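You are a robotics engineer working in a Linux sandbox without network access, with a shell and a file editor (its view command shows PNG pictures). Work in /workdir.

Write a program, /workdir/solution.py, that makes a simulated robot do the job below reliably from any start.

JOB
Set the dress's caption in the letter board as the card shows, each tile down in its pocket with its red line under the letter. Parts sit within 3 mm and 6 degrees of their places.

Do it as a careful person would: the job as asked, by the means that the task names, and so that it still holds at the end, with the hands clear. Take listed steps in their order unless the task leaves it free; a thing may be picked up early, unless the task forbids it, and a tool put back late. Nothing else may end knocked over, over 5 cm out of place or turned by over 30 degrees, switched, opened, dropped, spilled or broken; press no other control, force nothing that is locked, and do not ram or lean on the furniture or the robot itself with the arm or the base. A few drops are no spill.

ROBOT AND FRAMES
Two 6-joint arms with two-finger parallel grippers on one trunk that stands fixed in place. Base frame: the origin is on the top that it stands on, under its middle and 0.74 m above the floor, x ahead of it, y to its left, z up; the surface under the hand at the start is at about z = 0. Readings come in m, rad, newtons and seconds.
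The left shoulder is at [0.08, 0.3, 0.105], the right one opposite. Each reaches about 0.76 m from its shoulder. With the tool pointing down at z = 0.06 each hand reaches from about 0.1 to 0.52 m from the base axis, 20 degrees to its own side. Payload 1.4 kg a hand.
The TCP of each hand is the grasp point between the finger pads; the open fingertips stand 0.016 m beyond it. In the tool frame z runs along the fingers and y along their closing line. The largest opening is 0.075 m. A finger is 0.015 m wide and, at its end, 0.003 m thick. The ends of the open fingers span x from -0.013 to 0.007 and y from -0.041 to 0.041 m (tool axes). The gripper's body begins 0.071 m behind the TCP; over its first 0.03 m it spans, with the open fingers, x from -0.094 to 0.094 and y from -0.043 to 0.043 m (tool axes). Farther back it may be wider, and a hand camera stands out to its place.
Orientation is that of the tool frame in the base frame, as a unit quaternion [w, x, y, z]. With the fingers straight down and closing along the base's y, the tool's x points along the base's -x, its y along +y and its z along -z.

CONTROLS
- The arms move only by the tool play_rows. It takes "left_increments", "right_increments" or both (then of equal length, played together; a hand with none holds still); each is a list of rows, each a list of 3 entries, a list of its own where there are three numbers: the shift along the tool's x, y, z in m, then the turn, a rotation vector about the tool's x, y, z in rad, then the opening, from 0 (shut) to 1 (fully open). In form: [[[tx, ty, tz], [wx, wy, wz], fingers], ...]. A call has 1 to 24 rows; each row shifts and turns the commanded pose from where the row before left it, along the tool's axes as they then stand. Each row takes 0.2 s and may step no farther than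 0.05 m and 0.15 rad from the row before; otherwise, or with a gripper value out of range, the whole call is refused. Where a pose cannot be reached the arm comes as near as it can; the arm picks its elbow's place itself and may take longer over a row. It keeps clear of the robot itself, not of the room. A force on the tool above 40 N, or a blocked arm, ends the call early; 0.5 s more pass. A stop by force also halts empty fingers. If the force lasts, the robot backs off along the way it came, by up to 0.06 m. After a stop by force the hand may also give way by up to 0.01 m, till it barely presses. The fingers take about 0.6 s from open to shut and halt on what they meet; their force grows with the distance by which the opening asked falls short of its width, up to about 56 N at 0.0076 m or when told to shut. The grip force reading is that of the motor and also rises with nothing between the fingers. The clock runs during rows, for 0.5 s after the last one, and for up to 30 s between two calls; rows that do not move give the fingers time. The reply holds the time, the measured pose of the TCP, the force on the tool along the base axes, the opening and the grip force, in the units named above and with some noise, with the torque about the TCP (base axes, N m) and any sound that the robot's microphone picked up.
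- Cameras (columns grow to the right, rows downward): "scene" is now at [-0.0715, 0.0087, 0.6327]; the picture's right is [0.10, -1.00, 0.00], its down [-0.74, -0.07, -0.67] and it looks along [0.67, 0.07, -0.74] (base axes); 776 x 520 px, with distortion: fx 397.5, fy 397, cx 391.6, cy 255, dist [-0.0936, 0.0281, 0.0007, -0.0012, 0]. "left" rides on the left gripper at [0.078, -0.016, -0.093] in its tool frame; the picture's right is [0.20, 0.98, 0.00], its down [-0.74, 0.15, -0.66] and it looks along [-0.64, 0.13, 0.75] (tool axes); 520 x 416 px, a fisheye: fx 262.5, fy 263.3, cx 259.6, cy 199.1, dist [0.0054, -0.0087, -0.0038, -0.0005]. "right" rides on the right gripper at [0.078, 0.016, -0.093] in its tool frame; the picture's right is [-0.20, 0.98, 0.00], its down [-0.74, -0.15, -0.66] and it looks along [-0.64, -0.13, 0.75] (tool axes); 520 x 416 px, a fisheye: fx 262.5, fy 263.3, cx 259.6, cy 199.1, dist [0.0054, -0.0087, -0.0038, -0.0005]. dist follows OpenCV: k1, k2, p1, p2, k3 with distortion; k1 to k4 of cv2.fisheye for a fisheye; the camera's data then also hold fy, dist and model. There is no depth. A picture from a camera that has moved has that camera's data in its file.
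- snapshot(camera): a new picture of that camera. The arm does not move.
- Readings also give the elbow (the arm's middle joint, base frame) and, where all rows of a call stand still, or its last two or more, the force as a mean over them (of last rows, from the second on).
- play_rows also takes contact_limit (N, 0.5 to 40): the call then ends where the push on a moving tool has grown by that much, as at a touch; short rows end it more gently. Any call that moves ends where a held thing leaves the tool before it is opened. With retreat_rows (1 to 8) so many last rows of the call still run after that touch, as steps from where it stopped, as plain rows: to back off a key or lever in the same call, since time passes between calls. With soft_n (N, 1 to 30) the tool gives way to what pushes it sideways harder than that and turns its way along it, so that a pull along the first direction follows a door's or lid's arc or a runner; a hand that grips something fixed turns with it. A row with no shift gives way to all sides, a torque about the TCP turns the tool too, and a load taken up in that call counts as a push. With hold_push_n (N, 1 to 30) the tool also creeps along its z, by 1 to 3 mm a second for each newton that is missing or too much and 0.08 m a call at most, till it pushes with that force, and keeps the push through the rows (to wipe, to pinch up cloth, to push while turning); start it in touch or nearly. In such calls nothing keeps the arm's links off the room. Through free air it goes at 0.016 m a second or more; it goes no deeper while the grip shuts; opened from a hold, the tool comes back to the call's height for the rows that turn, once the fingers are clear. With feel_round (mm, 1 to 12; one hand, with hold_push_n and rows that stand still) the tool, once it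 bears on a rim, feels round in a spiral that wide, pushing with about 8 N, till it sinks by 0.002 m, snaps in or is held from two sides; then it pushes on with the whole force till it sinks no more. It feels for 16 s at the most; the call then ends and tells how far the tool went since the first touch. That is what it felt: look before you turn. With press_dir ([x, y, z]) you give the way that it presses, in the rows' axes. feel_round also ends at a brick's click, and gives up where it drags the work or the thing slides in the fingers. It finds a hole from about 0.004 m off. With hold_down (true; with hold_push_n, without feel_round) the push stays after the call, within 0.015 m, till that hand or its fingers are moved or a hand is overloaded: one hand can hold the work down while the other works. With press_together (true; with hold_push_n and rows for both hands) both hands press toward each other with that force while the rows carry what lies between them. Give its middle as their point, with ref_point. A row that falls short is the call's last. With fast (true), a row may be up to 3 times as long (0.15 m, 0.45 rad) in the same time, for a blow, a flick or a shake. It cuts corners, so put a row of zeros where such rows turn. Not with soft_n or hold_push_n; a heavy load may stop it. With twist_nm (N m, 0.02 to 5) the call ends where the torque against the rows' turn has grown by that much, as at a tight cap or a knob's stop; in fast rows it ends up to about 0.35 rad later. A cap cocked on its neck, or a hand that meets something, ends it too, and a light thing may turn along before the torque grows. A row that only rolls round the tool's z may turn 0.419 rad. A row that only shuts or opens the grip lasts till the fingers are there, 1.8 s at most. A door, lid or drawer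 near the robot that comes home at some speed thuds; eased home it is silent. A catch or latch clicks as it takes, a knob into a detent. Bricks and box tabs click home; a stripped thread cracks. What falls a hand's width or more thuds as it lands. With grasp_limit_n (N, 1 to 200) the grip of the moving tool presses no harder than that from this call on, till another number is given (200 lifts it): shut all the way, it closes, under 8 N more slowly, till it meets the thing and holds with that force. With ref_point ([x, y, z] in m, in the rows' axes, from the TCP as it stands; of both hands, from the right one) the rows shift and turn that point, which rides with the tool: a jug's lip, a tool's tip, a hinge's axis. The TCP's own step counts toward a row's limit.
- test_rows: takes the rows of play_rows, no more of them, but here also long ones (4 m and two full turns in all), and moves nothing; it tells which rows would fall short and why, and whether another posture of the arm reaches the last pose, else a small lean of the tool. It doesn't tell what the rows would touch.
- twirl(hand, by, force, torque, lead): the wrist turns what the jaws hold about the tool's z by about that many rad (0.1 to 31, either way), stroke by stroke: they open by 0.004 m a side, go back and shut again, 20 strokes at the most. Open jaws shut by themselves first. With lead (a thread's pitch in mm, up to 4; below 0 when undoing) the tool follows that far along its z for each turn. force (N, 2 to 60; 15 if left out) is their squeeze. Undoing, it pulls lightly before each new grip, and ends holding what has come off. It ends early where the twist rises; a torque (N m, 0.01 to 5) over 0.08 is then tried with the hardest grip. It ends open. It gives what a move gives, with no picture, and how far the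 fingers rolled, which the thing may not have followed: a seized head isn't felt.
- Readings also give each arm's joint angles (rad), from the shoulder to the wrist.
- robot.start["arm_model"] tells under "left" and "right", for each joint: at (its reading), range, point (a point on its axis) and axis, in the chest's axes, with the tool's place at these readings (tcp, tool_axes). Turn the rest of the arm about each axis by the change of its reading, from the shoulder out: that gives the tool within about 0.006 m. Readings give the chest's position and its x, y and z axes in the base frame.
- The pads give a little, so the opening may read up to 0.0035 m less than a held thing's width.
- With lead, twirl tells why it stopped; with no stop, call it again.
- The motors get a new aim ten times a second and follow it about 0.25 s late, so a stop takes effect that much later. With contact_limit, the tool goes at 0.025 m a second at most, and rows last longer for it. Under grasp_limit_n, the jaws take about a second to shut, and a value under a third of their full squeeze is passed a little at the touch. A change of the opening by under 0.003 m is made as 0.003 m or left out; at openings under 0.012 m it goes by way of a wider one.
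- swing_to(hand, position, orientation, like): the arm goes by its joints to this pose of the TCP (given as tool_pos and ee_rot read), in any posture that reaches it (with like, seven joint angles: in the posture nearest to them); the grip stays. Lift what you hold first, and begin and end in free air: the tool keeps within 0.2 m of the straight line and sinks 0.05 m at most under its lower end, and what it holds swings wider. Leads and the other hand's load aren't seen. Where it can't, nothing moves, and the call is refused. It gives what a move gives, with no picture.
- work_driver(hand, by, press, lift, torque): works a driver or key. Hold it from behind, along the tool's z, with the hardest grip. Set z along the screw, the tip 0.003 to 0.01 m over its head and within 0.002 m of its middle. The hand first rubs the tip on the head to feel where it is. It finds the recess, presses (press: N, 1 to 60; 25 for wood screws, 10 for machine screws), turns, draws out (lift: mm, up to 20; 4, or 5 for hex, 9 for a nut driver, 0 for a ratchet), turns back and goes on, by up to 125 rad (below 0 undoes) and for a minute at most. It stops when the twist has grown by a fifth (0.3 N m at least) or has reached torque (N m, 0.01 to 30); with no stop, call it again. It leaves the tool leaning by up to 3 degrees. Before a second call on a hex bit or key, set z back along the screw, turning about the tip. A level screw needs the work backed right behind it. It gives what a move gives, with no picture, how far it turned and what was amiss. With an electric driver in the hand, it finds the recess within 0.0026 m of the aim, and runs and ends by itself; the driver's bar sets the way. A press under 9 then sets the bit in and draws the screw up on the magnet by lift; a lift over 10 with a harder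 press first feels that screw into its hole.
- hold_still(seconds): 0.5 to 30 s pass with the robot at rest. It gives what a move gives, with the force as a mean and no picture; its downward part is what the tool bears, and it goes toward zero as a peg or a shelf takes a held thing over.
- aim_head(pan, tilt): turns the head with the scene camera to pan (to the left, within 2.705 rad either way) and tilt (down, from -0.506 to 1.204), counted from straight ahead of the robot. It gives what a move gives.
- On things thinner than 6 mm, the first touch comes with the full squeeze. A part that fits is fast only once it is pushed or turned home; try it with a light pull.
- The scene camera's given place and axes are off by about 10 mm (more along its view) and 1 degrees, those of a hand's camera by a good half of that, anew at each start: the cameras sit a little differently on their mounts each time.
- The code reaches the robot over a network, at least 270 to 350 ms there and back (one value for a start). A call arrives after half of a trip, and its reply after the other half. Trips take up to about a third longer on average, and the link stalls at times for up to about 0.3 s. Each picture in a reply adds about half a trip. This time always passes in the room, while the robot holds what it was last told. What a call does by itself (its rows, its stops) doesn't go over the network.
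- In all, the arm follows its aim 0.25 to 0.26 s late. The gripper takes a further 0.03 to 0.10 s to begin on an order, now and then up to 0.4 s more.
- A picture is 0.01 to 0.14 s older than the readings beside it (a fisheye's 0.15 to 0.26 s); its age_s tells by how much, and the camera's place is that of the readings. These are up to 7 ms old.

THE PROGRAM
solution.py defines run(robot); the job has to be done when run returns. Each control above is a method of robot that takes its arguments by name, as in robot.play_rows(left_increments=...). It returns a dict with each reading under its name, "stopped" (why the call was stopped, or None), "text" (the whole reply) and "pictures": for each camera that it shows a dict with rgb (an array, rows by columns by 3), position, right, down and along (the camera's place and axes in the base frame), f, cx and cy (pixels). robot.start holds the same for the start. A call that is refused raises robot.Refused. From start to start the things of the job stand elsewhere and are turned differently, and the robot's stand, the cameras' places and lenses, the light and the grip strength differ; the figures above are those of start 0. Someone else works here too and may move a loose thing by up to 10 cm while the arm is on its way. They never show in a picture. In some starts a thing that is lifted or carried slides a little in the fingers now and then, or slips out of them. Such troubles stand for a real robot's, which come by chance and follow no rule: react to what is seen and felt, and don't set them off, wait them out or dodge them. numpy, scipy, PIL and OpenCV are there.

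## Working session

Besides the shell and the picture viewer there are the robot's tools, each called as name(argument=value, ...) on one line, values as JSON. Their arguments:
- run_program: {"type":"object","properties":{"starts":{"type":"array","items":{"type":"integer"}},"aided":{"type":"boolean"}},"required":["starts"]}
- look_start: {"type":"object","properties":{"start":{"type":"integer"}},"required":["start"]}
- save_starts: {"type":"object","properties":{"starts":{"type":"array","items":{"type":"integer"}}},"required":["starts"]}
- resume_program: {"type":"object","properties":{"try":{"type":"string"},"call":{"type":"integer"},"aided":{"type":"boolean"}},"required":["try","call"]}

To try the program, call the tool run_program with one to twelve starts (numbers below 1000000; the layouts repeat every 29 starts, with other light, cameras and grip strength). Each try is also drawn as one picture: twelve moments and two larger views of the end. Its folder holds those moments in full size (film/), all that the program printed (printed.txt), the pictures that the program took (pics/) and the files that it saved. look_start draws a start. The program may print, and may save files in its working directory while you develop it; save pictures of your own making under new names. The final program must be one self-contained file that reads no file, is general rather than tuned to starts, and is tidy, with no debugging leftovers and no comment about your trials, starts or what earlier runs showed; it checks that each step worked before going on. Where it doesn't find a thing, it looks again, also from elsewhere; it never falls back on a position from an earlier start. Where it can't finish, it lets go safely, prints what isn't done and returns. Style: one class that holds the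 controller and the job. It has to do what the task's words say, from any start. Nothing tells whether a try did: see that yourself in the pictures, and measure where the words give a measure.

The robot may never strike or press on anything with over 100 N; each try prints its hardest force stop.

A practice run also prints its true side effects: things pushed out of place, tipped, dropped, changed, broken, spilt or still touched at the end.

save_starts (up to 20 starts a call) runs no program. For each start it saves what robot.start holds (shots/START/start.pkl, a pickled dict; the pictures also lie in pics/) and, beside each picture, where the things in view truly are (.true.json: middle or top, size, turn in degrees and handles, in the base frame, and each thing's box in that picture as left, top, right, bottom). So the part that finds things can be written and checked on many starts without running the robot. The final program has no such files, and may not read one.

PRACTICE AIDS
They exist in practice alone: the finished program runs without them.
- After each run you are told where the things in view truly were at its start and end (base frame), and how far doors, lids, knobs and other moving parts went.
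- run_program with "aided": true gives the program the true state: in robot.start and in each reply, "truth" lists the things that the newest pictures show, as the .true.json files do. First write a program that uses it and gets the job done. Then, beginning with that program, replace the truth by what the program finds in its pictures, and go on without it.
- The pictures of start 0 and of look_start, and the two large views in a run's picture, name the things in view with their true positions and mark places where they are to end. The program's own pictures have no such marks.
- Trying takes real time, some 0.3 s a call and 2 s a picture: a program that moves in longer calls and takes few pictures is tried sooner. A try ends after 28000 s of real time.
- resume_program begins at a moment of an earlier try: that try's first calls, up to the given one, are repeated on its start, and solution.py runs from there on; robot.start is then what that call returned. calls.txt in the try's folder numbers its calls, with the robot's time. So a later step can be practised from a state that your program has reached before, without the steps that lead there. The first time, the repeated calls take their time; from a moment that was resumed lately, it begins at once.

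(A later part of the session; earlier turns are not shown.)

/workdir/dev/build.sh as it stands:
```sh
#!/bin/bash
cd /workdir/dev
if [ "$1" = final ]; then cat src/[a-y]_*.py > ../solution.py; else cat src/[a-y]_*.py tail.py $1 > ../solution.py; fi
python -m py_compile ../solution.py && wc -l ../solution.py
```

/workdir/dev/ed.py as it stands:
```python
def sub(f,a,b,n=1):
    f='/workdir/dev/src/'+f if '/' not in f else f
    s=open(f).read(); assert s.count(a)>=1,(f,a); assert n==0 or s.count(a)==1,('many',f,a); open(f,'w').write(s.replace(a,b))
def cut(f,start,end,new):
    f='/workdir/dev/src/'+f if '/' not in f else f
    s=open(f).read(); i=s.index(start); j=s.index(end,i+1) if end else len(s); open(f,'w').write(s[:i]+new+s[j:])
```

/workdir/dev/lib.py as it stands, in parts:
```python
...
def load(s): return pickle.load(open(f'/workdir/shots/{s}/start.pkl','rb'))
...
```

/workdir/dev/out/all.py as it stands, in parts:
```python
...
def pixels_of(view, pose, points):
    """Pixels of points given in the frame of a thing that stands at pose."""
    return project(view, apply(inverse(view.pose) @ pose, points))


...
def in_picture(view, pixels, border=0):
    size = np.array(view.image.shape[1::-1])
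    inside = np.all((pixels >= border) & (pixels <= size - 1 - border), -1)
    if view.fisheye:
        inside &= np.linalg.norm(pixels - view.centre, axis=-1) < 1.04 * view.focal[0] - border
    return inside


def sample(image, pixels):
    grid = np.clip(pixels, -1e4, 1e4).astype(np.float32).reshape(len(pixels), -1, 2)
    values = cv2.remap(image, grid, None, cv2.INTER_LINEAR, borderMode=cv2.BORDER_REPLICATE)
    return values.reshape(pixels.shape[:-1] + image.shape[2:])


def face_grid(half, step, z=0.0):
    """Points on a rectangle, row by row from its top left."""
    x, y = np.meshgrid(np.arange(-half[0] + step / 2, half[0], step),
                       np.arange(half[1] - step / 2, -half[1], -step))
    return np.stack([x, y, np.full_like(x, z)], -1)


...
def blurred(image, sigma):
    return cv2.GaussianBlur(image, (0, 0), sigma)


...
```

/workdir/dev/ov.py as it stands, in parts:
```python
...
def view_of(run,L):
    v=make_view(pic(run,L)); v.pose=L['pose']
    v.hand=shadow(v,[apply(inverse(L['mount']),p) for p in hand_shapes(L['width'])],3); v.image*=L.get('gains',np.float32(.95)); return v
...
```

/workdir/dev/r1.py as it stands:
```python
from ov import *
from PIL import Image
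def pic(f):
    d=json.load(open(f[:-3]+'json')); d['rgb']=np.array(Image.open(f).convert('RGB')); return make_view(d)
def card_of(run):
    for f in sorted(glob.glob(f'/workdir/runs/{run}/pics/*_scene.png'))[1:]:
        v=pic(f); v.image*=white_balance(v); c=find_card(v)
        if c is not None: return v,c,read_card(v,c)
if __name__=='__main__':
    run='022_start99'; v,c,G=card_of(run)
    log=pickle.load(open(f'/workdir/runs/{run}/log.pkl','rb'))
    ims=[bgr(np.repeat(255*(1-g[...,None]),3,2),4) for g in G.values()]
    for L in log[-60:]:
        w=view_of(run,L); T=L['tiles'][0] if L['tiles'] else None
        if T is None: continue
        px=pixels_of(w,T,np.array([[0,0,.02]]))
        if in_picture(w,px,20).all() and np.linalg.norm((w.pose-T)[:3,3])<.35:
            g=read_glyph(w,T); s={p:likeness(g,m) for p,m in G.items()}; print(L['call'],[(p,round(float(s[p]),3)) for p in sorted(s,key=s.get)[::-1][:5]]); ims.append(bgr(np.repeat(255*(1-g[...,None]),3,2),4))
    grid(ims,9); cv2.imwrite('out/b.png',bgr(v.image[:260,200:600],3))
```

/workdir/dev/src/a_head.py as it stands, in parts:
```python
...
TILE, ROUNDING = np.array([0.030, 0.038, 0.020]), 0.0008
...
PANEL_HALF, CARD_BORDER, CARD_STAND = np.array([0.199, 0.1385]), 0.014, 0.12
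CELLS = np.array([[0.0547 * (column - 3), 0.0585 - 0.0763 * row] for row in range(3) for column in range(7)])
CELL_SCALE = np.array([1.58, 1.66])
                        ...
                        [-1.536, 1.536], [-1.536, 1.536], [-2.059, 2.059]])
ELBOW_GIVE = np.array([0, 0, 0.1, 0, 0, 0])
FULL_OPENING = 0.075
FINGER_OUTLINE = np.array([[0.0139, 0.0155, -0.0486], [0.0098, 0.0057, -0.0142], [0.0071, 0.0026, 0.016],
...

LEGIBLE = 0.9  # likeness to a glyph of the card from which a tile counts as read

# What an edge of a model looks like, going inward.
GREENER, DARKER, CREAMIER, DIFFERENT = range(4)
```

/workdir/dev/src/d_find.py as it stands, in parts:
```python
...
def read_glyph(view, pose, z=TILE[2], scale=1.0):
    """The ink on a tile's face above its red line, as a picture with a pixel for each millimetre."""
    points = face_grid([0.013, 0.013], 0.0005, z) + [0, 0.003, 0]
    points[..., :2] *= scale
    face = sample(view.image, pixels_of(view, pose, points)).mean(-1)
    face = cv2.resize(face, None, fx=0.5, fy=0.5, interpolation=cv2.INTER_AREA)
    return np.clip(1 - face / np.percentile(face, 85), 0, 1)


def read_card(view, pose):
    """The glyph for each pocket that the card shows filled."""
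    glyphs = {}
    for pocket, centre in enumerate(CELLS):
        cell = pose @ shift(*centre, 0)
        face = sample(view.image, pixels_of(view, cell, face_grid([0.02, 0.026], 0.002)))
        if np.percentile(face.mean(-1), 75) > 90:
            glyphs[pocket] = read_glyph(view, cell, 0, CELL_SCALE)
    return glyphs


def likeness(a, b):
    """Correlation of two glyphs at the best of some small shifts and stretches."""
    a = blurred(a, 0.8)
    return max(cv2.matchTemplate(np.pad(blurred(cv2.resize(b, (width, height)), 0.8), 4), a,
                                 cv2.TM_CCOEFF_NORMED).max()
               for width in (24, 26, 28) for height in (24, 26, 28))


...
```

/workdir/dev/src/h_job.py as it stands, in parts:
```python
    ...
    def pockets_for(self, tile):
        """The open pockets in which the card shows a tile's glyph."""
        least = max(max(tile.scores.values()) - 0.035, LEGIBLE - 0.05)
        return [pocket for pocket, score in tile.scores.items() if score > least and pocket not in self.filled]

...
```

```bash
cd /workdir/dev; cat ed.py; python3 - <<'E'
from ed import *
sub('a_head.py','[[0.0547 * (column - 3), 0.0585 - 0.0763 * row]','[[0.0542 * (column - 3), 0.0572 - 0.0755 * row]')
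sub('d_find.py','''    """The ink on a tile's face above its red line, as a picture with a pixel for each millimetre."""''','''    """The ink on a tile's face above its red line, as a picture with two pixels to the millimetre."""''')
sub('d_find.py','''    face = cv2.resize(face, None, fx=0.5, fy=0.5, interpolation=cv2.INTER_AREA)
''','')
sub('d_find.py','''    a = blurred(a, 0.8)
    return max(cv2.matchTemplate(np.pad(blurred(cv2.resize(b, (width, height)), 0.8), 4), a,
                                 cv2.TM_CCOEFF_NORMED).max()
               for width in (24, 26, 28) for height in (24, 26, 28))
''','''    a, stretched = blurred(a, 1.6), (cv2.resize(b, size) for size in product((48, 52, 56), repeat=2))
    return max(cv2.matchTemplate(np.pad(blurred(b, 1.6), 8), a, cv2.TM_CCOEFF_NORMED).max() for b in stretched)
''')
E
cat > r4.py <<'E'
from r1 import *
N=dict(zip([0,1,2,3,4,5,7,8,9,10,11,14,15,16,18,19,20],'VELVETDRESS£55U26'))
C=pickle.load(open('out/cards.pkl','rb')); R=[]
for run in [r for r in C if r[:3] in('021','022')]:
    v,c,_=C[run]; G=read_card(v,c)
    same=min(likeness(G[a],G[b]) for a in G for b in G if a!=b and N[a]==N[b]); diff=max(likeness(G[a],G[b]) for a in G for b in G if N[a]!=N[b])
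    log=pickle.load(open(f'/workdir/runs/{run}/log.pkl','rb')); rows=[]
    for L,M in list(zip(log,log[1:]))[::3]:
        if L['grip'] is not None: continue
        w=None
        for T in M['tiles']:
            way=(L['pose']-T)[:3,3]; d=np.linalg.norm(way)
            if d>.22 or way[2]<.4*d: continue
            w=w or view_of(run,L); px=pixels_of(w,T,face_grid(TILE[:2]/2,.005,.02).reshape(-1,3))
            if not(in_picture(w,px,5)&(sample(w.hand,px)==0)).all(): continue
            g=read_glyph(w,T); s={}
            for p in G: s[N[p]]=max(s.get(N[p],0),likeness(g,G[p]))
            o=sorted(s,key=s.get)[::-1]; rows.append((s[o[0]],s[o[0]]-s[o[1]],o[0]+o[1],d))
    good=[r for r in rows if r[0]>.9]
    print(run,'%.3f %.3f'%(same,diff),len(rows),len(good),np.percentile([r[0] for r in rows],(5,25,50)).round(3),[(round(float(r[0]),3),round(float(r[1]),3),r[2]) for r in sorted(good,key=lambda r:r[1])[:3]],flush=True)
E
python3 r4.py
```

```text
def sub(f,a,b,n=1):
    f='/workdir/dev/src/'+f if '/' not in f else f
    s=open(f).read(); assert s.count(a)>=1,(f,a); assert n==0 or s.count(a)==1,('many',f,a); open(f,'w').write(s.replace(a,b))
def cut(f,start,end,new):
    f='/workdir/dev/src/'+f if '/' not in f else f
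    s=open(f).read(); i=s.index(start); j=s.index(end,i+1) if end else len(s); open(f,'w').write(s[:i]+new+s[j:])
021_start47 0.981 0.924 24 23 [0.921 0.97  0.973] [(0.968, 0.046, 'S5'), (0.972, 0.056, '65'), (0.972, 0.065, '65')]
021_start49 0.991 0.910 31 31 [0.95  0.962 0.98 ] [(0.981, 0.079, '5S'), (0.981, 0.083, '5S'), (0.978, 0.084, '5S')]
021_start60 0.995 0.923 25 25 [0.95  0.974 0.984] [(0.987, 0.07, '5S'), (0.985, 0.07, '5S'), (0.975, 0.071, '5S')]
021_start62 0.988 0.911 27 27 [0.947 0.977 0.982] [(0.983, 0.085, '5S'), (0.982, 0.089, '5S'), (0.982, 0.09, '65')]
021_start63 0.991 0.927 33 30 [0.881 0.969 0.979] [(0.946, 0.065, '5S'), (0.987, 0.077, 'S5'), (0.98, 0.082, '65')]
021_start70 0.983 0.913 44 43 [0.947 0.967 0.972] [(0.973, 0.083, '5S'), (0.964, 0.085, '5S'), (0.981, 0.089, 'S5')]
021_start74 0.992 0.904 18 18 [0.958 0.981 0.986] [(0.956, 0.058, '5S'), (0.98, 0.078, '5S'), (0.987, 0.085, '65')]
021_start77 0.975 0.916 25 24 [0.965 0.974 0.981] [(0.973, 0.068, '5S'), (0.974, 0.073, '5S'), (0.967, 0.074, '5S')]
022_start106 0.984 0.916 31 31 [0.965 0.978 0.982] [(0.977, 0.075, '65'), (0.976, 0.077, '65'), (0.982, 0.078, '56')]
022_start99 0.990 0.904 25 24 [0.959 0.977 0.985] [(0.986, 0.083, '65'), (0.983, 0.088, '56'), (0.984, 0.094, '5S')]
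```

```bash
cd /workdir/dev; python3 - <<'E'
from ed import *
sub('d_find.py','''    """The glyph for each pocket that the card shows filled."""''','''    """The glyph for each pocket that the card shows filled; pockets with the same letter share one."""''')
sub('d_find.py','''            glyphs[pocket] = read_glyph(view, cell, 0, CELL_SCALE)
''','''            glyph = read_glyph(view, cell, 0, CELL_SCALE)
            glyphs[pocket] = next((twin for twin in glyphs.values() if likeness(glyph, twin) > SAME_LETTER), glyph)
''')
sub('a_head.py','''LEGIBLE = 0.9  # likeness to a glyph of the card from which a tile counts as read
''','''LEGIBLE = 0.9  # likeness to a glyph of the card from which a tile counts as read
SAME_LETTER = 0.955  # likeness from which two glyphs of the card count as one
''')
sub('h_job.py','max(tile.scores.values()) - 0.035','max(tile.scores.values()) - 0.025')
sub('a_head.py','''ELBOW_GIVE = np.array([0, 0, 0.1, 0, 0, 0])
''','''ELBOW_GIVE = np.array([0, 0, 0.1, 0, 0, 0])  # the elbow can truly be this much straighter than it may read
''')
E
sed -n 120,281p src/c_cam.py; ./build.sh
```

```text
    points, normals = [], []
    for normal in np.array([(1, 0), (-1, 0), (0, 1), (0, -1)]):
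        for along in np.linspace(-reach, reach, counts[abs(normal[0])]):
            points.append((normal + along * normal[::-1]) * half)
            normals.append(normal)
    return np.array(points, float), np.array(normals, float)


def level_edges(points, z, inward, look):
    zero = np.zeros(len(points))
    return np.column_stack([points, zero + z, inward[:, ::-1], zero, inward, zero, zero + look])


def moved_edges(pose, edges):
    axes = pose[:3, :3].T
    return np.column_stack([apply(pose, edges[:, :3]), edges[:, 3:6] @ axes, edges[:, 6:9] @ axes,
                            edges[:, 9]])


def board_edges(eye, empty):
    """Outline of the board, and of the floors of its empty pockets, as seen from eye."""
    above = eye[2] - BOARD_TOP
    points, normals = rectangle(BOARD_HALF, (48, 32), 0.96)
    outside = ((eye[:2] - points) * normals).sum(1) > 0
    outline = level_edges(points, np.where(outside, CHAMFER, BOARD_TOP - CHAMFER), -normals, DARKER)
    points, normals = rectangle(POCKET_HALF, (5, 6))
    centres = np.repeat(POCKETS[empty], len(points), 0)
    points, normals = centres + np.tile(points, (len(empty), 1)), np.tile(normals, (len(empty), 1))
    beyond = ((eye[:2] - points) * normals).sum(1)
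    z = np.where(beyond < 0, POCKET_FLOOR, np.where(beyond > above, BOARD_TOP, BOARD_TOP - CHAMFER))
    points = points + normals * CHAMFER * (beyond > above)[:, None]
    at_rim = points + (eye[:2] - points) * ((BOARD_TOP - z) / np.maximum(eye[2] - z, 1e-3))[:, None]
    seen = np.all(np.abs(at_rim - centres) < POCKET_HALF + 1.01 * CHAMFER, 1)
    return np.concatenate([outline, level_edges(points, z, normals, GREENER)[seen]])


def tile_edges(eye):
    """Outline of a tile, the rim of its face and the edges of its red line, as seen from eye."""
    edges = []
    for first, second in combinations(np.concatenate([np.eye(3), -np.eye(3)]), 2):
        along, out = np.cross(first, second), first + second
        middle = out * TILE / 2 + [0, 0, TILE[2] / 2]
        way = (eye - middle) / np.linalg.norm(eye - middle)
        least, most = sorted([way @ first, way @ second])
        if along.any() and (least < 0 < most or least > 0.15 and out[2] > 0):
            normal = out if least > 0 else np.cross(along, way) * (np.cross(along, way) @ out)
            normal = normal / np.linalg.norm(normal)
            length = np.abs(along) @ TILE
            for step in length * np.linspace(-0.38, 0.38, round(length / 0.004)):
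                edges.append([*middle + ROUNDING * (normal - out) + step * along, *along,
                              *-(normal * [1, 1, least < 0]), DIFFERENT if least > 0 else CREAMIER])
    if shows_face(eye):
        bar, out = rectangle(BAR_HALF, (6, 3))
        edges += list(level_edges(bar + [0, BAR_Y], TILE[2], -out, DARKER))
    return np.array(edges)


def shows_face(eye):
    return eye[2] - TILE[2] > 0.17 * np.linalg.norm(eye)


def find_edges(view, relative, edges, radius, hidden):
    """Search across each edge of a model: where it shows, the normal there, and what was in sight."""
    pixels = project(view, apply(relative, edges[:, :3]))
    along, inward = (project(view, apply(relative, edges[:, :3] + 1e-4 * edges[:, k:k + 3])) - pixels
                     for k in (3, 6))
    along /= np.linalg.norm(along, axis=1, keepdims=True) + 1e-12
    normal = along[:, ::-1] * [-1, 1]
    normal *= np.sign((normal * inward).sum(1))[:, None]
    steps = np.arange(-radius - 3, radius + 3.1, 0.5)
    lines = pixels[:, None] + steps[:, None] * normal[:, None]
    colour = np.mean([sample(view.image, lines + k * along[:, None]) for k in (-1, 0, 1)], 0)
    level, look, rows = colour[..., 1:].mean(-1), edges[:, 9:], np.arange(len(edges))

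    def slope(values, sigma):
        return 2 * ndimage.gaussian_filter1d(values, sigma, axis=1, order=1)

    def peaks(values):
        return (values >= np.roll(values, 1, 1)) & (values >= np.roll(values, -1, 1))

    light = slope(level, 1.5) / (ndimage.maximum_filter1d(level, 9, axis=1) + 20)
    response = np.select(
        [look == GREENER, look == DARKER, look == CREAMIER],
        [0.7 * slope(greenness(colour), 2), -light, np.abs(light) + 2 * slope(creaminess(colour), 2)], np.abs(light))
    strength = np.sqrt(np.maximum(response, 0)) * peaks(response) * (np.abs(steps) <= radius)
    best = np.argmax(strength / (1 + (steps / radius) ** 2), 1)
    found = strength[rows, best] > 0.14

    # Ratios pick an edge out but shift it toward the dark side, so the plain colours place it.
    change = slope(colour, 1.5)
    response = np.where(look == GREENER, response, (change * change[rows, best, None]).sum(-1))
    best = np.argmax(response * (np.abs(steps - steps[best, None]) < 1.6), 1).clip(1, len(steps) - 2)
    before, top, after = (response[rows, best + k] for k in (-1, 0, 1))
    offset = steps[best] + np.clip(0.25 * (before - after) / (before - 2 * top + after - 1e-9), -0.5, 0.5)
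    visible = in_picture(view, pixels, 4)
    if hidden is not None:
        visible &= sample(hidden, pixels) == 0
    return pixels + offset[:, None] * normal, normal, found & visible & peaks(response)[rows, best], visible


def fit_model(view, pose, model, sigma, radii, hidden=None, pivot=(0, 0, 0), start=None):
    """Refine the pose of a thing by its edges; sigma tells how far it may move about the pivot."""
    guess = inverse(view.pose) @ pose @ shift(*pivot)
    weight = 1 / np.asarray(sigma, float) ** 2
    relative = inverse(view.pose) @ (pose if start is None else start)
    for radius in radii:
        edges = model(inverse(relative)[:3, 3])
        pixels, normal, found, visible = find_edges(view, relative, edges, radius, hidden)
        if found.sum() < 8:
            return Record(pose=pose, share=0.0, count=0)
        points, pixels, normal = edges[found, :3], pixels[found], normal[found]
        for _ in range(4):
            seen = project(view, apply(relative, points))
            miss = ((seen - pixels) * normal).sum(1)
            rate = np.stack([((project(view, apply(relative, points + step)) - seen) * normal).sum(1)
                             for step in 1e-5 * np.eye(3)], 1) / 1e-5
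            rate = np.hstack([rate, np.cross(points - pivot, rate)])
            trust = 1 / (1 + (miss / (0.3 * radius)) ** 2) ** 2
            strayed = untwist(inverse(guess) @ relative @ shift(*pivot))
            information = rate.T @ (rate * trust[:, None])
            step = np.linalg.solve(information + np.diag(weight), -rate.T @ (trust * miss) - weight * strayed)
            relative = relative @ shift(*pivot) @ twist(step) @ inverse(shift(*pivot))
    count = np.count_nonzero(np.abs(miss) < 1.0)
    return Record(pose=view.pose @ relative, share=count / visible.sum(), count=count, information=information)


def search_model(view, pose, model, sigma, tries, hidden=None, pivot=(0, 0, 0), enough=0.8):
    """Fit a model from several guesses about pose, and keep the best fit that stays near it."""
    steps = np.random.default_rng(0).normal(0, sigma, (tries, 6))
    steps[0] = 0
    anchor, best = pose @ shift(*pivot), Record(pose=pose, share=0.0, count=0)
    for step in steps:
        guess = anchor @ twist(step) @ inverse(shift(*pivot))
        fit = fit_model(view, guess, model, sigma, (12, 12, 8, 5, 3, 2), hidden, pivot)
        fit.offset = untwist(inverse(anchor) @ fit.pose @ shift(*pivot))
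        if fit.count > best.count and np.all(np.abs(fit.offset) < 5 * np.asarray(sigma)):
            best = fit
        if best.share > enough:
            break
    return best


def finger_edges(width):
    """Outline of the two fingers as the hand's camera sees them, in the tool frame."""
    edges = []
    for mirror in ([1, 1, 1], [1, -1, 1]):
        corners = (FINGER_OUTLINE + [0, width / 2, 0]) * mirror
        middle = np.array([-0.005, width / 2 + 0.004, -0.03]) * mirror
        for a, b, count in zip(corners, corners[1:], (8, 10, 1, 3, 14)):
            for point in np.linspace(a, b, count + 2)[1:-1]:
                edges.append([*point, *(b - a), *(middle - point), DARKER])
    edges = np.array(edges)
    edges[:, 3:9] *= 30
    return edges


def hand_shapes(width):
    """Convex shapes that cover the fingers and the palm, in the tool frame."""
    finger = np.array([[x, width / 2 + y, z] for z, back, front, thick in
                       [(0.016, -0.007, 0.007, 0.003), (-0.06, -0.065, 0.015, 0.022)]
                       for x in (back, front) for y in (0, thick)])
    return [finger, finger * [1, -1, 1], box_corners([0.11, 0.14, -0.035]) + [-0.039, 0, -0.058]]
1753 ../solution.py
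```

```bash
cd /workdir/dev; grep -n "moved_edges" src/*.py; python3 - <<'E'
from ed import *
cut('c_cam.py','def moved_edges','def board_edges','')
E
./build.sh; python3 -c "
import ast;ast.parse(open('/workdir/solution.py').read())"
```

```text
src/c_cam.py:133:def moved_edges(pose, edges):
1747 ../solution.py
```

run_program(starts=[128,103,89,50,51,52,53,54,55,56,57])

```text
start 128: the program ran to its end; ended at 81 s after 43 calls; force stops 0; side effects: none; picture: runs/023_start128/film.png
truly, at the start (base frame, m): letter board middle [0.522, 0.049, 0.01], turned -92.0 degrees; letter tile middle [0.682, 0.402, 0.01], turned -143.0 degrees; letter tile middle [0.411, -0.154, 0.01], turned -109.0 degrees; letter tile middle [0.39, -0.235, 0.01], turned -61.0 degrees; letter tile middle [0.681, 0.193, 0.01], turned 41.0 degrees; letter tile middle [0.689, -0.031, 0.01], turned -158.0 degrees; letter tile middle [0.466, 0.375, 0.01], turned -62.0 degrees; letter tile middle [0.325, 0.35, 0.01], turned -119.0 degrees; letter tile middle [0.366, 0.121, 0.01], turned 81.0 degrees; letter tile middle [0.364, 0.046, 0.01], turned 174.0 degrees; letter tile middle [0.577, 0.289, 0.01], turned 150.0 degrees; letter tile middle [0.289, -0.147, 0.01], turned 130.0 degrees; letter tile middle [0.295, -0.021, 0.01], turned -169.0 degrees; letter tile middle [0.505, -0.199, 0.01], turned 142.0 degrees; letter tile middle [0.682, -0.227, 0.01], turned 71.0 degrees; letter tile middle [0.687, 0.306, 0.01], turned 23.0 degrees
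truly, at the end (base frame, m): letter board middle [0.522, 0.049, 0.01], turned -92.0 degrees; letter tile middle [0.682, 0.402, 0.01], turned -143.0 degrees; letter tile middle [0.411, -0.154, 0.01], turned -109.0 degrees; letter tile middle [0.39, -0.235, 0.01], turned -61.0 degrees; letter tile middle [0.681, 0.193, 0.01], turned 41.0 degrees; letter tile middle [0.689, -0.031, 0.01], turned -158.0 degrees; letter tile middle [0.466, 0.375, 0.01], turned -62.0 degrees; letter tile middle [0.325, 0.35, 0.01], turned -119.0 degrees; letter tile middle [0.366, 0.121, 0.01], turned 81.0 degrees; letter tile middle [0.364, 0.046, 0.01], turned 174.0 degrees; letter tile middle [0.577, 0.289, 0.01], turned 150.0 degrees; letter tile middle [0.289, -0.147, 0.01], turned 130.0 degrees; letter tile middle [0.295, -0.021, 0.01], turned -169.0 degrees; letter tile middle [0.505, -0.199, 0.01], turned 142.0 degrees; letter tile middle [0.682, -0.227, 0.01], turned 71.0 degrees; letter tile middle [0.687, 0.306, 0.01], turned 23.0 degrees
Stopped: the right camera does not show its fingers
Not done: no tile is set in row 1, place 1.
Not done: no tile is set in row 1, place 2.
Not done: no tile is set in row 1, place 3.
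Not done: no tile is set in row 1, place 4.
Not done: no tile is set in row 1, place 5.
Not done: no tile is set in row 1, place 6.
Not done: no tile is set in row 2, place 1.
Not done: no tile is set in row 2, place 2.
Not done: no tile is set in row 2, place 3.
Not done: no tile is set in row 2, place 4.
Not done: no tile is set in row 2, place 5.
Not done: no tile is set in row 3, place 1.
Not done: no tile is set in row 3, place 2.
Not done: no tile is set in row 3, place 3.
Not done: no tile is set in row 3, place 5.
Not done: no tile is set in row 3, place 6.
Not done: no tile is set in row 3, place 7.
filled 0 calls 43 cpu 7 wall 127 {'head': 1}

start 103: the program ran to its end; ended at 1373 s after 683 calls; force stops 0; side effects: none; picture: runs/023_start103/film.png
truly, at the start (base frame, m): letter board middle [0.543, -0.016, 0.01], turned -178.0 degrees; letter tile middle [0.314, 0.334, 0.01], turned -105.0 degrees; letter tile middle [0.596, -0.383, 0.01], turned -131.0 degrees; letter tile middle [0.282, -0.211, 0.01], turned 115.0 degrees; letter tile middle [0.473, 0.35, 0.01], turned -107.0 degrees; letter tile middle [0.531, -0.361, 0.01], turned 30.0 degrees; letter tile middle [0.447, 0.143, 0.01], turned 161.0 degrees; letter tile middle [0.308, -0.018, 0.01], turned 117.0 degrees; letter tile middle [0.769, 0.309, 0.01], turned -172.0 degrees; letter tile middle [0.277, 0.214, 0.01], turned -167.0 degrees; letter tile middle [0.292, 0.148, 0.01], turned -109.0 degrees; letter tile middle [0.664, -0.285, 0.01], turned 76.0 degrees; letter tile middle [0.399, -0.197, 0.01], turned -140.0 degrees; letter tile middle [0.523, -0.26, 0.01], turned 143.0 degrees; letter tile middle [0.479, -0.196, 0.01], turned 175.0 degrees;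 letter tile middle [0.472, 0.263, 0.01], turned -27.0 degrees
truly, at the end (base frame, m): letter board middle [0.521, -0.013, 0.01], turned -178.0 degrees; letter tile middle [0.649, -0.059, 0.022], turned -178.0 degrees; letter tile middle [0.607, -0.06, 0.022], turned -178.0 degrees; letter tile middle [0.565, -0.061, 0.022], turned -179.0 degrees; letter tile middle [0.523, -0.063, 0.022], turned -178.0 degrees; letter tile middle [0.481, -0.063, 0.022], turned -178.0 degrees; letter tile middle [0.439, -0.065, 0.022], turned -178.0 degrees; letter tile middle [0.647, 0.002, 0.022], turned -178.0 degrees; letter tile middle [0.605, 0.0, 0.022], turned -178.0 degrees; letter tile middle [0.563, -0.001, 0.022], turned -178.0 degrees; letter tile middle [0.521, -0.003, 0.022], turned -178.0 degrees; letter tile middle [0.479, -0.004, 0.022], turned -178.0 degrees; letter tile middle [0.645, 0.062, 0.022], turned -178.0 degrees; letter tile middle [0.561, 0.059, 0.022], turned -178.0 degrees; letter tile middle [0.603, 0.06, 0.022], turned -178.0 degrees; letter tile middle [0.478, 0.056, 0.022], turned -178.0 degrees
filled 17 calls 683 cpu 99 wall 1719 {'head': 5, 'survey': 1, 'pull': 1, 'drag': 2, 'unfit': 2, 'lose': 2, 'pick': 20, 'in': 17, 'down': 3, 'rest': 1, 'noalign': 1, 'inspect': 1}

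start 89: the program ran to its end; ended at 1026 s after 554 calls; force stops 0; side effects: none; picture: runs/023_start89/film.png
truly, at the start (base frame, m): letter board middle [0.492, 0.04, 0.01], turned -87.0 degrees; letter tile middle [0.46, 0.456, 0.01], turned -113.0 degrees; letter tile middle [0.346, -0.17, 0.01], turned -31.0 degrees; letter tile middle [0.453, -0.168, 0.01], turned -133.0 degrees; letter tile middle [0.421, 0.245, 0.01], turned -12.0 degrees; letter tile middle [0.333, -0.073, 0.01], turned -79.0 degrees; letter tile middle [0.26, 0.346, 0.01], turned -117.0 degrees; letter tile middle [0.19, 0.21, 0.01], turned 63.0 degrees; letter tile middle [0.248, 0.112, 0.01], turned -156.0 degrees; letter tile middle [0.554, 0.355, 0.01], turned -113.0 degrees; letter tile middle [0.339, 0.124, 0.01], turned 154.0 degrees; letter tile middle [0.314, -0.004, 0.01], turned -142.0 degrees; letter tile middle [0.619, -0.227, 0.01], turned -163.0 degrees; letter tile middle [0.35, -0.304, 0.01], turned 94.0 degrees; letter tile middle [0.436, -0.344, 0.01], turned 98.0 degrees; letter tile middle [0.629, 0.389, 0.01], turned 56.0 degrees
truly, at the end (base frame, m): letter board middle [0.492, 0.04, 0.01], turned -87.0 degrees; letter tile middle [0.541, 0.043, 0.022], turned -87.0 degrees; letter tile middle [0.544, 0.001, 0.022], turned -87.0 degrees; letter tile middle [0.539, 0.085, 0.022], turned -87.0 degrees; letter tile middle [0.535, 0.169, 0.022], turned -87.0 degrees; letter tile middle [0.48, 0.082, 0.022], turned -87.0 degrees; letter tile middle [0.545, -0.041, 0.022], turned -87.0 degrees; letter tile middle [0.475, 0.165, 0.022], turned -87.0 degrees; letter tile middle [0.477, 0.124, 0.022], turned -87.0 degrees; letter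 tile middle [0.537, 0.127, 0.022], turned -87.0 degrees; letter tile middle [0.482, 0.04, 0.022], turned -87.0 degrees; letter tile middle [0.483, -0.002, 0.022], turned -87.0 degrees; letter tile middle [0.416, 0.162, 0.022], turned -87.0 degrees; letter tile middle [0.417, 0.121, 0.022], turned -88.0 degrees; letter tile middle [0.419, 0.079, 0.022], turned -87.0 degrees; letter tile middle [0.423, -0.005, 0.022], turned -87.0 degrees
filled 17 calls 554 cpu 63 wall 1341 {'head': 1, 'survey': 1, 'pick': 18, 'in': 17, 'rest': 1, 'down': 1, 'inspect': 1}

start 50: the program ran to its end; ended at 1115 s after 563 calls; force stops 0; side effects: none; picture: runs/023_start50/film.png
truly, at the start (base frame, m): letter board middle [0.442, -0.017, 0.01], turned -86.0 degrees; letter tile middle [0.446, 0.253, 0.01], turned -89.0 degrees; letter tile middle [0.218, -0.219, 0.01], turned -173.0 degrees; letter tile middle [0.505, -0.278, 0.01], turned -4.0 degrees; letter tile middle [0.541, 0.235, 0.01], turned 119.0 degrees; letter tile middle [0.286, -0.315, 0.01], turned 72.0 degrees; letter tile middle [0.515, 0.367, 0.01], turned 102.0 degrees; letter tile middle [0.552, 0.299, 0.01], turned -106.0 degrees; letter tile middle [0.389, 0.231, 0.01], turned 78.0 degrees; letter tile middle [0.441, 0.371, 0.01], turned -51.0 degrees; letter tile middle [0.326, 0.36, 0.01], turned -102.0 degrees; letter tile middle [0.191, -0.063, 0.01], turned 82.0 degrees; letter tile middle [0.261, -0.126, 0.01], turned -173.0 degrees; letter tile middle [0.175, -0.385, 0.01], turned 40.0 degrees; letter tile middle [0.283, -0.4, 0.01], turned -67.0 degrees; letter tile middle [0.282, -0.021, 0.01], turned 41.0 degrees
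truly, at the end (base frame, m): letter board middle [0.442, -0.017, 0.01], turned -86.0 degrees; letter tile middle [0.491, -0.013, 0.022], turned -86.0 degrees; letter tile middle [0.429, 0.024, 0.022], turned -86.0 degrees; letter tile middle [0.489, 0.028, 0.022], turned -86.0 degrees; letter tile middle [0.483, 0.112, 0.022], turned -86.0 degrees; letter tile middle [0.494, -0.055, 0.022], turned -86.0 degrees; letter tile middle [0.498, -0.098, 0.022], turned -86.0 degrees; letter tile middle [0.423, 0.107, 0.022], turned -85.0 degrees; letter tile middle [0.426, 0.065, 0.022], turned -85.0 degrees; letter tile middle [0.486, 0.07, 0.022], turned -85.0 degrees; letter tile middle [0.432, -0.019, 0.022], turned -86.0 degrees; letter tile middle [0.435, -0.06, 0.022], turned -86.0 degrees; letter tile middle [0.363, 0.103, 0.022], turned -85.0 degrees; letter tile middle [0.369, 0.019, 0.022], turned -87.0 degrees; letter tile middle [0.366, 0.061, 0.022], turned -86.0 degrees; letter tile middle [0.376, -0.064, 0.022], turned -86.0 degrees
filled 17 calls 563 cpu 70 wall 1444 {'head': 1, 'survey': 1, 'pick': 19, 'in': 17, 'down': 2, 'inspect': 1}

start 51: the program ran to its end; ended at 1250 s after 620 calls; force stops 0; side effects: none; picture: runs/023_start51/film.png
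truly, at the start (base frame, m): letter board middle [0.436, 0.0, 0.01], turned 179.0 degrees; letter tile middle [0.432, 0.207, 0.01], turned 171.0 degrees; letter tile middle [0.451, -0.216, 0.01], turned 71.0 degrees; letter tile middle [0.368, -0.406, 0.01], turned -19.0 degrees; letter tile middle [0.354, 0.326, 0.01], turned 100.0 degrees; letter tile middle [0.464, -0.36, 0.01], turned -159.0 degrees; letter tile middle [0.539, 0.175, 0.01], turned -83.0 degrees; letter tile middle [0.368, 0.422, 0.01], turned 129.0 degrees; letter tile middle [0.21, 0.326, 0.01], turned -33.0 degrees; letter tile middle [0.63, -0.016, 0.01], turned 157.0 degrees; letter tile middle [0.567, 0.246, 0.01], turned -42.0 degrees; letter tile middle [0.252, -0.161, 0.01], turned -6.0 degrees; letter tile middle [0.495, -0.293, 0.01], turned -110.0 degrees; letter tile middle [0.54, -0.159, 0.01], turned 98.0 degrees; letter tile middle [0.565, -0.254, 0.01], turned 46.0 degrees; letter tile middle [0.378, 0.244, 0.01], turned 81.0 degrees
truly, at the end (base frame, m): letter board middle [0.436, 0.0, 0.01], turned 178.0 degrees; letter tile middle [0.561, -0.053, 0.022], turned 177.0 degrees; letter tile middle [0.478, 0.009, 0.022], turned 178.0 degrees; letter tile middle [0.476, -0.051, 0.022], turned 179.0 degrees; letter tile middle [0.434, -0.05, 0.022], turned 178.0 degrees; letter tile middle [0.518, -0.052, 0.022], turned 179.0 degrees; letter tile middle [0.351, -0.048, 0.022], turned 178.0 degrees; letter tile middle [0.562, 0.007, 0.022], turned 178.0 degrees; letter tile middle [0.52, 0.007, 0.022], turned 179.0 degrees; letter tile middle [0.393, -0.049, 0.022], turned 179.0 degrees; letter tile middle [0.435, 0.01, 0.022], turned 179.0 degrees; letter tile middle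 [0.394, 0.011, 0.022], turned 178.0 degrees; letter tile middle [0.564, 0.067, 0.022], turned 178.0 degrees; letter tile middle [0.522, 0.068, 0.022], turned 179.0 degrees; letter tile middle [0.479, 0.069, 0.022], turned 179.0 degrees; letter tile middle [0.396, 0.071, 0.022], turned 178.0 degrees
filled 17 calls 619 cpu 77 wall 1553 {'head': 1, 'survey': 1, 'pick': 22, 'stop': 1, 'mishap': 1, 'nogo': 1, 'unfit': 4, 'rest': 1, 'lose': 1, 'drop': 1, 'notin': 1, 'in': 17, 'down': 4, 'text': 2, 'refused': 1, 'inspect': 1}

start 52: the program ran to its end; ended at 1294 s after 672 calls; force stops 0; side effects: none; picture: runs/023_start52/film.png
truly, at the start (base frame, m): letter board middle [0.48, 0.05, 0.01], turned -90.0 degrees; letter tile middle [0.251, 0.234, 0.01], turned 34.0 degrees; letter tile middle [0.441, -0.264, 0.01], turned 10.0 degrees; letter tile middle [0.254, -0.241, 0.01], turned -17.0 degrees; letter tile middle [0.695, 0.41, 0.01], turned -107.0 degrees; letter tile middle [0.252, -0.071, 0.01], turned 139.0 degrees; letter tile middle [0.357, 0.433, 0.01], turned -69.0 degrees; letter tile middle [0.483, 0.324, 0.01], turned 68.0 degrees; letter tile middle [0.426, 0.467, 0.01], turned 114.0 degrees; letter tile middle [0.352, 0.319, 0.01], turned 18.0 degrees; letter tile middle [0.258, 0.162, 0.01], turned 74.0 degrees; letter tile middle [0.468, -0.2, 0.01], turned 43.0 degrees; letter tile middle [0.312, 0.089, 0.01], turned -50.0 degrees; letter tile middle [0.597, -0.258, 0.01], turned -62.0 degrees; letter tile middle [0.516, -0.344, 0.01], turned 75.0 degrees; letter tile middle [0.616, 0.132, 0.01], turned 152.0 degrees
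truly, at the end (base frame, m): letter board middle [0.48, 0.05, 0.01], turned -90.0 degrees; letter tile middle [0.53, 0.051, 0.022], turned -90.0 degrees; letter tile middle [0.469, 0.092, 0.022], turned -90.0 degrees; letter tile middle [0.53, 0.092, 0.022], turned -90.0 degrees; letter tile middle [0.53, 0.176, 0.022], turned -90.0 degrees; letter tile middle [0.53, 0.009, 0.022], turned -90.0 degrees; letter tile middle [0.53, -0.034, 0.022], turned -90.0 degrees; letter tile middle [0.47, 0.176, 0.022], turned -91.0 degrees; letter tile middle [0.47, 0.133, 0.022], turned -90.0 degrees; letter tile middle [0.53, 0.134, 0.022], turned -90.0 degrees; letter tile middle [0.47, 0.007, 0.022], turned -90.0 degrees; letter tile middle [0.47, 0.05, 0.022], turned -91.0 degrees; letter tile middle [0.411, 0.176, 0.022], turned -90.0 degrees; letter tile middle [0.41, 0.091, 0.022], turned -90.0 degrees; letter tile middle [0.41, 0.134, 0.022], turned -90.0 degrees; letter tile middle [0.41, 0.008, 0.022], turned -89.0 degrees
filled 17 calls 672 cpu 85 wall 1629 {'head': 3, 'survey': 2, 'pick': 22, 'in': 17, 'lose': 2, 'rest': 5, 'down': 5, 'nopick': 2, 'stop': 2, 'mishap': 1, 'unfit': 1, 'drop': 1, 'inspect': 1}

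start 53: the program ran to its end; ended at 940 s after 465 calls; force stops 0; side effects: none; picture: runs/023_start53/film.png
truly, at the start (base frame, m): letter board middle [0.412, 0.044, 0.01], turned -92.0 degrees; letter tile middle [0.517, 0.427, 0.01], turned -119.0 degrees; letter tile middle [0.234, -0.217, 0.01], turned 78.0 degrees; letter tile middle [0.659, -0.272, 0.01], turned -142.0 degrees; letter tile middle [0.41, 0.268, 0.01], turned 58.0 degrees; letter tile middle [0.338, -0.149, 0.01], turned 166.0 degrees; letter tile middle [0.266, 0.225, 0.01], turned -61.0 degrees; letter tile middle [0.252, 0.116, 0.01], turned -30.0 degrees; letter tile middle [0.514, 0.248, 0.01], turned -174.0 degrees; letter tile middle [0.514, 0.318, 0.01], turned 165.0 degrees; letter tile middle [0.378, 0.401, 0.01], turned 73.0 degrees; letter tile middle [0.575, -0.048, 0.01], turned -72.0 degrees; letter tile middle [0.24, 0.03, 0.01], turned 54.0 degrees; letter tile middle [0.542, -0.161, 0.01], turned -179.0 degrees; letter tile middle [0.595, -0.124, 0.01], turned -155.0 degrees; letter tile middle [0.137, 0.228, 0.01], turned 30.0 degrees
truly, at the end (base frame, m): 
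Stopped: the hands are held up again and again
Not done: no tile is set in row 1, place 1.
Not done: no tile is set in row 1, place 2.
Not done: no tile is set in row 1, place 3.
Not done: no tile is set in row 2, place 1.
Not done: no tile is set in row 2, place 2.
Not done: no tile is set in row 2, place 3.
Not done: no tile is set in row 3, place 1.
Not done: no tile is set in row 3, place 2.
Not done: no tile is set in row 3, place 3.
Not done: no tile is set in row 3, place 5.
Not done: no tile is set in row 3, place 6.
Not done: no tile is set in row 3, place 7.
filled 5 calls 463 cpu 102 wall 1159 {'head': 1, 'survey': 2, 'pick': 6, 'in': 5, 'noalign': 2, 'mishap': 25, 'notin': 1, 'nogo': 9, 'down': 1, 'lose': 1, 'nopick': 22, 'rest': 1, 'stop': 7, 'text': 29, 'refused': 2}

start 54: the program ran to its end; ended at 1784 s after 938 calls; force stops 0; side effects: none; picture: runs/023_start54/film.png
truly, at the start (base frame, m): letter board middle [0.393, 0.014, 0.01], turned 6.0 degrees; letter tile middle [0.507, 0.343, 0.01], turned -3.0 degrees; letter tile middle [0.582, -0.213, 0.01], turned 55.0 degrees; letter tile middle [0.429, -0.182, 0.01], turned 21.0 degrees; letter tile middle [0.587, 0.171, 0.01], turned 176.0 degrees; letter tile middle [0.498, -0.207, 0.01], turned -17.0 degrees; letter tile middle [0.157, 0.227, 0.01], turned -139.0 degrees; letter tile middle [0.384, 0.193, 0.01], turned -153.0 degrees; letter tile middle [0.44, 0.36, 0.01], turned 56.0 degrees; letter tile middle [0.45, 0.185, 0.01], turned 84.0 degrees; letter tile middle [0.431, 0.267, 0.01], turned -80.0 degrees; letter tile middle [0.202, -0.322, 0.01], turned 82.0 degrees; letter tile middle [0.377, -0.356, 0.01], turned 134.0 degrees; letter tile middle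 [0.335, -0.461, 0.01], turned 100.0 degrees; letter tile middle [0.547, -0.298, 0.01], turned -18.0 degrees; letter tile middle [0.364, 0.269, 0.01], turned 154.0 degrees
truly, at the end (base frame, m): letter board middle [0.392, 0.014, 0.01], turned 6.0 degrees; letter tile middle [0.388, 0.064, 0.022], turned 6.0 degrees; letter tile middle [0.304, 0.055, 0.022], turned 6.0 degrees; letter tile middle [0.345, 0.059, 0.022], turned 6.0 degrees; letter tile middle [0.262, 0.05, 0.022], turned 5.0 degrees; letter tile middle [0.352, 0.0, 0.022], turned 5.0 degrees; letter tile middle [0.471, 0.072, 0.022], turned 6.0 degrees; letter tile middle [0.268, -0.009, 0.022], turned 6.0 degrees; letter tile middle [0.31, -0.004, 0.022], turned 6.0 degrees; letter tile middle [0.429, 0.068, 0.022], turned 6.0 degrees; letter tile middle [0.434, 0.002, 0.03], turned -13.0 degrees; letter tile middle [0.393, 0.004, 0.022], turned 6.0 degrees; letter tile middle [0.274, -0.068, 0.022], turned 6.0 degrees; letter tile middle [0.317, -0.065, 0.022], turned 6.0 degrees; letter tile middle [0.358, -0.06, 0.022], turned 6.0 degrees; letter tile middle [0.441, -0.051, 0.022], turned 6.0 degrees
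Not done: no tile is set in row 2, place 5.
filled 16 calls 938 cpu 114 wall 2107 {'head': 4, 'survey': 5, 'pick': 24, 'down': 5, 'unset': 3, 'notin': 1, 'nopick': 7, 'in': 18, 'text': 5, 'mishap': 3, 'unfit': 4, 'inspect': 1, 'lose': 2}

start 55: the program ran to its end; ended at 1300 s after 656 calls; force stops 0; side effects: none; picture: runs/023_start55/film.png
truly, at the start (base frame, m): letter board middle [0.48, 0.0, 0.01], turned -90.0 degrees; letter tile middle [0.479, 0.401, 0.01], turned 170.0 degrees; letter tile middle [0.261, 0.025, 0.01], turned 101.0 degrees; letter tile middle [0.585, -0.233, 0.01], turned 150.0 degrees; letter tile middle [0.205, 0.076, 0.01], turned 164.0 degrees; letter tile middle [0.639, -0.004, 0.01], turned 23.0 degrees; letter tile middle [0.296, 0.29, 0.01], turned 23.0 degrees; letter tile middle [0.324, 0.037, 0.01], turned 35.0 degrees; letter tile middle [0.502, 0.201, 0.01], turned 145.0 degrees; letter tile middle [0.221, 0.273, 0.01], turned 117.0 degrees; letter tile middle [0.296, 0.133, 0.01], turned 1.0 degrees; letter tile middle [0.647, -0.313, 0.01], turned -176.0 degrees; letter tile middle [0.28, -0.229, 0.01], turned 127.0 degrees; letter tile middle [0.475, -0.215, 0.01], turned -90.0 degrees; letter tile middle [0.461, -0.306, 0.01], turned -56.0 degrees; letter tile middle [0.711, 0.354, 0.01], turned 96.0 degrees
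truly, at the end (base frame, m): letter board middle [0.48, 0.0, 0.01], turned -90.0 degrees; letter tile middle [0.53, 0.127, 0.022], turned -90.0 degrees; letter tile middle [0.53, 0.084, 0.022], turned -90.0 degrees; letter tile middle [0.53, 0.042, 0.022], turned -89.0 degrees; letter tile middle [0.53, 0.001, 0.022], turned -90.0 degrees; letter tile middle [0.53, -0.042, 0.022], turned -91.0 degrees; letter tile middle [0.53, -0.084, 0.022], turned -90.0 degrees; letter tile middle [0.47, 0.126, 0.022], turned -90.0 degrees; letter tile middle [0.47, 0.085, 0.022], turned -90.0 degrees; letter tile middle [0.469, 0.042, 0.022], turned -90.0 degrees; letter tile middle [0.47, 0.0, 0.022], turned -90.0 degrees; letter tile middle [0.47, -0.042, 0.022], turned -90.0 degrees; letter tile middle [0.41, 0.126, 0.022], turned -90.0 degrees; letter tile middle [0.41, 0.043, 0.022], turned -90.0 degrees; letter tile middle [0.41, 0.085, 0.022], turned -90.0 degrees; letter tile middle [0.409, -0.041, 0.022], turned -90.0 degrees
filled 17 calls 656 cpu 93 wall 1669 {'head': 2, 'survey': 1, 'unfit': 2, 'rest': 8, 'nopick': 2, 'pick': 21, 'down': 4, 'in': 17, 'inspect': 1}

start 56: the program ran to its end; ended at 1325 s after 689 calls; force stops 0; side effects: none; picture: runs/023_start56/film.png
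truly, at the start (base frame, m): letter board middle [0.48, 0.05, 0.01], turned -90.0 degrees; letter tile middle [0.503, 0.285, 0.01], turned 20.0 degrees; letter tile middle [0.484, -0.253, 0.01], turned 159.0 degrees; letter tile middle [0.632, 0.057, 0.01], turned 0.0 degrees; letter tile middle [0.317, 0.095, 0.01], turned 17.0 degrees; letter tile middle [0.468, -0.336, 0.01], turned -64.0 degrees; letter tile middle [0.274, 0.195, 0.01], turned 119.0 degrees; letter tile middle [0.348, 0.325, 0.01], turned 146.0 degrees; letter tile middle [0.553, 0.402, 0.01], turned -104.0 degrees; letter tile middle [0.621, 0.158, 0.01], turned 41.0 degrees; letter tile middle [0.64, 0.324, 0.01], turned -104.0 degrees; letter tile middle [0.556, -0.201, 0.01], turned -89.0 degrees; letter tile middle [0.316, -0.14, 0.01], turned -138.0 degrees; letter tile middle [0.389, -0.157, 0.01], turned 145.0 degrees; letter tile middle [0.586, -0.143, 0.01], turned -29.0 degrees; letter tile middle [0.57, 0.479, 0.01], turned 156.0 degrees
truly, at the end (base frame, m): letter board middle [0.48, 0.05, 0.01], turned -90.0 degrees; letter tile middle [0.53, 0.176, 0.022], turned -90.0 degrees; letter tile middle [0.53, 0.134, 0.022], turned -90.0 degrees; letter tile middle [0.53, 0.092, 0.022], turned -90.0 degrees; letter tile middle [0.53, 0.05, 0.022], turned -89.0 degrees; letter tile middle [0.53, 0.008, 0.022], turned -89.0 degrees; letter tile middle [0.531, -0.034, 0.022], turned -90.0 degrees; letter tile middle [0.471, 0.175, 0.022], turned -90.0 degrees; letter tile middle [0.471, 0.134, 0.022], turned -90.0 degrees; letter tile middle [0.47, 0.091, 0.022], turned -90.0 degrees; letter tile middle [0.47, 0.05, 0.022], turned -90.0 degrees; letter tile middle [0.471, 0.008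, 0.022], turned -90.0 degrees; letter tile middle [0.41, 0.176, 0.022], turned -91.0 degrees; letter tile middle [0.41, 0.135, 0.022], turned -90.0 degrees; letter tile middle [0.41, 0.092, 0.022], turned -90.0 degrees; letter tile middle [0.41, 0.008, 0.022], turned -90.0 degrees
filled 17 calls 689 cpu 111 wall 1699 {'head': 4, 'survey': 1, 'pick': 21, 'in': 17, 'down': 4, 'lose': 2, 'nopick': 5, 'unfit': 3, 'drag': 1, 'noalign': 1, 'inspect': 1}

start 57: the program ran to its end; ended at 1378 s after 688 calls; force stops 0; side effects: none; picture: runs/023_start57/film.png
truly, at the start (base frame, m): letter board middle [0.53, -0.05, 0.01], turned -90.0 degrees; letter tile middle [0.474, 0.228, 0.01], turned -93.0 degrees; letter tile middle [0.291, -0.236, 0.01], turned 4.0 degrees; letter tile middle [0.586, -0.292, 0.01], turned 22.0 degrees; letter tile middle [0.618, 0.341, 0.01], turned 85.0 degrees; letter tile middle [0.359, -0.269, 0.01], turned 132.0 degrees; letter tile middle [0.323, 0.369, 0.01], turned 85.0 degrees; letter tile middle [0.553, 0.186, 0.01], turned -126.0 degrees; letter tile middle [0.21, 0.227, 0.01], turned 125.0 degrees; letter tile middle [0.363, 0.146, 0.01], turned 158.0 degrees; letter tile middle [0.241, 0.111, 0.01], turned 21.0 degrees; letter tile middle [0.455, -0.419, 0.01], turned -170.0 degrees; letter tile middle [0.481, -0.305, 0.01], turned -127.0 degrees; letter tile middle [0.294, -0.105, 0.01], turned 151.0 degrees; letter tile middle [0.539, -0.381, 0.01], turned 22.0 degrees; letter tile middle [0.382, 0.223, 0.01], turned 131.0 degrees
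truly, at the end (base frame, m): letter board middle [0.53, -0.05, 0.01], turned -90.0 degrees; letter tile middle [0.579, -0.05, 0.022], turned -90.0 degrees; letter tile middle [0.58, -0.092, 0.022], turned -90.0 degrees; letter tile middle [0.581, -0.008, 0.022], turned -90.0 degrees; letter tile middle [0.579, 0.076, 0.022], turned -90.0 degrees; letter tile middle [0.52, -0.008, 0.022], turned -90.0 degrees; letter tile middle [0.58, -0.134, 0.022], turned -90.0 degrees; letter tile middle [0.52, 0.075, 0.022], turned -90.0 degrees; letter tile middle [0.52, 0.034, 0.022], turned -90.0 degrees; letter tile middle [0.581, 0.035, 0.022], turned -90.0 degrees; letter tile middle [0.521, -0.091, 0.022], turned -90.0 degrees; letter tile middle [0.52, -0.05, 0.022], turned -90.0 degrees; letter tile middle [0.461, 0.076, 0.022], turned -90.0 degrees; letter tile middle [0.46, -0.008, 0.022], turned -90.0 degrees; letter tile middle [0.46, 0.035, 0.022], turned -90.0 degrees; letter tile middle [0.46, -0.092, 0.022], turned -90.0 degrees
filled 17 calls 688 cpu 96 wall 1728 {'head': 2, 'survey': 1, 'drag': 1, 'lose': 1, 'pick': 23, 'down': 6, 'in': 17, 'inspect': 1}
```

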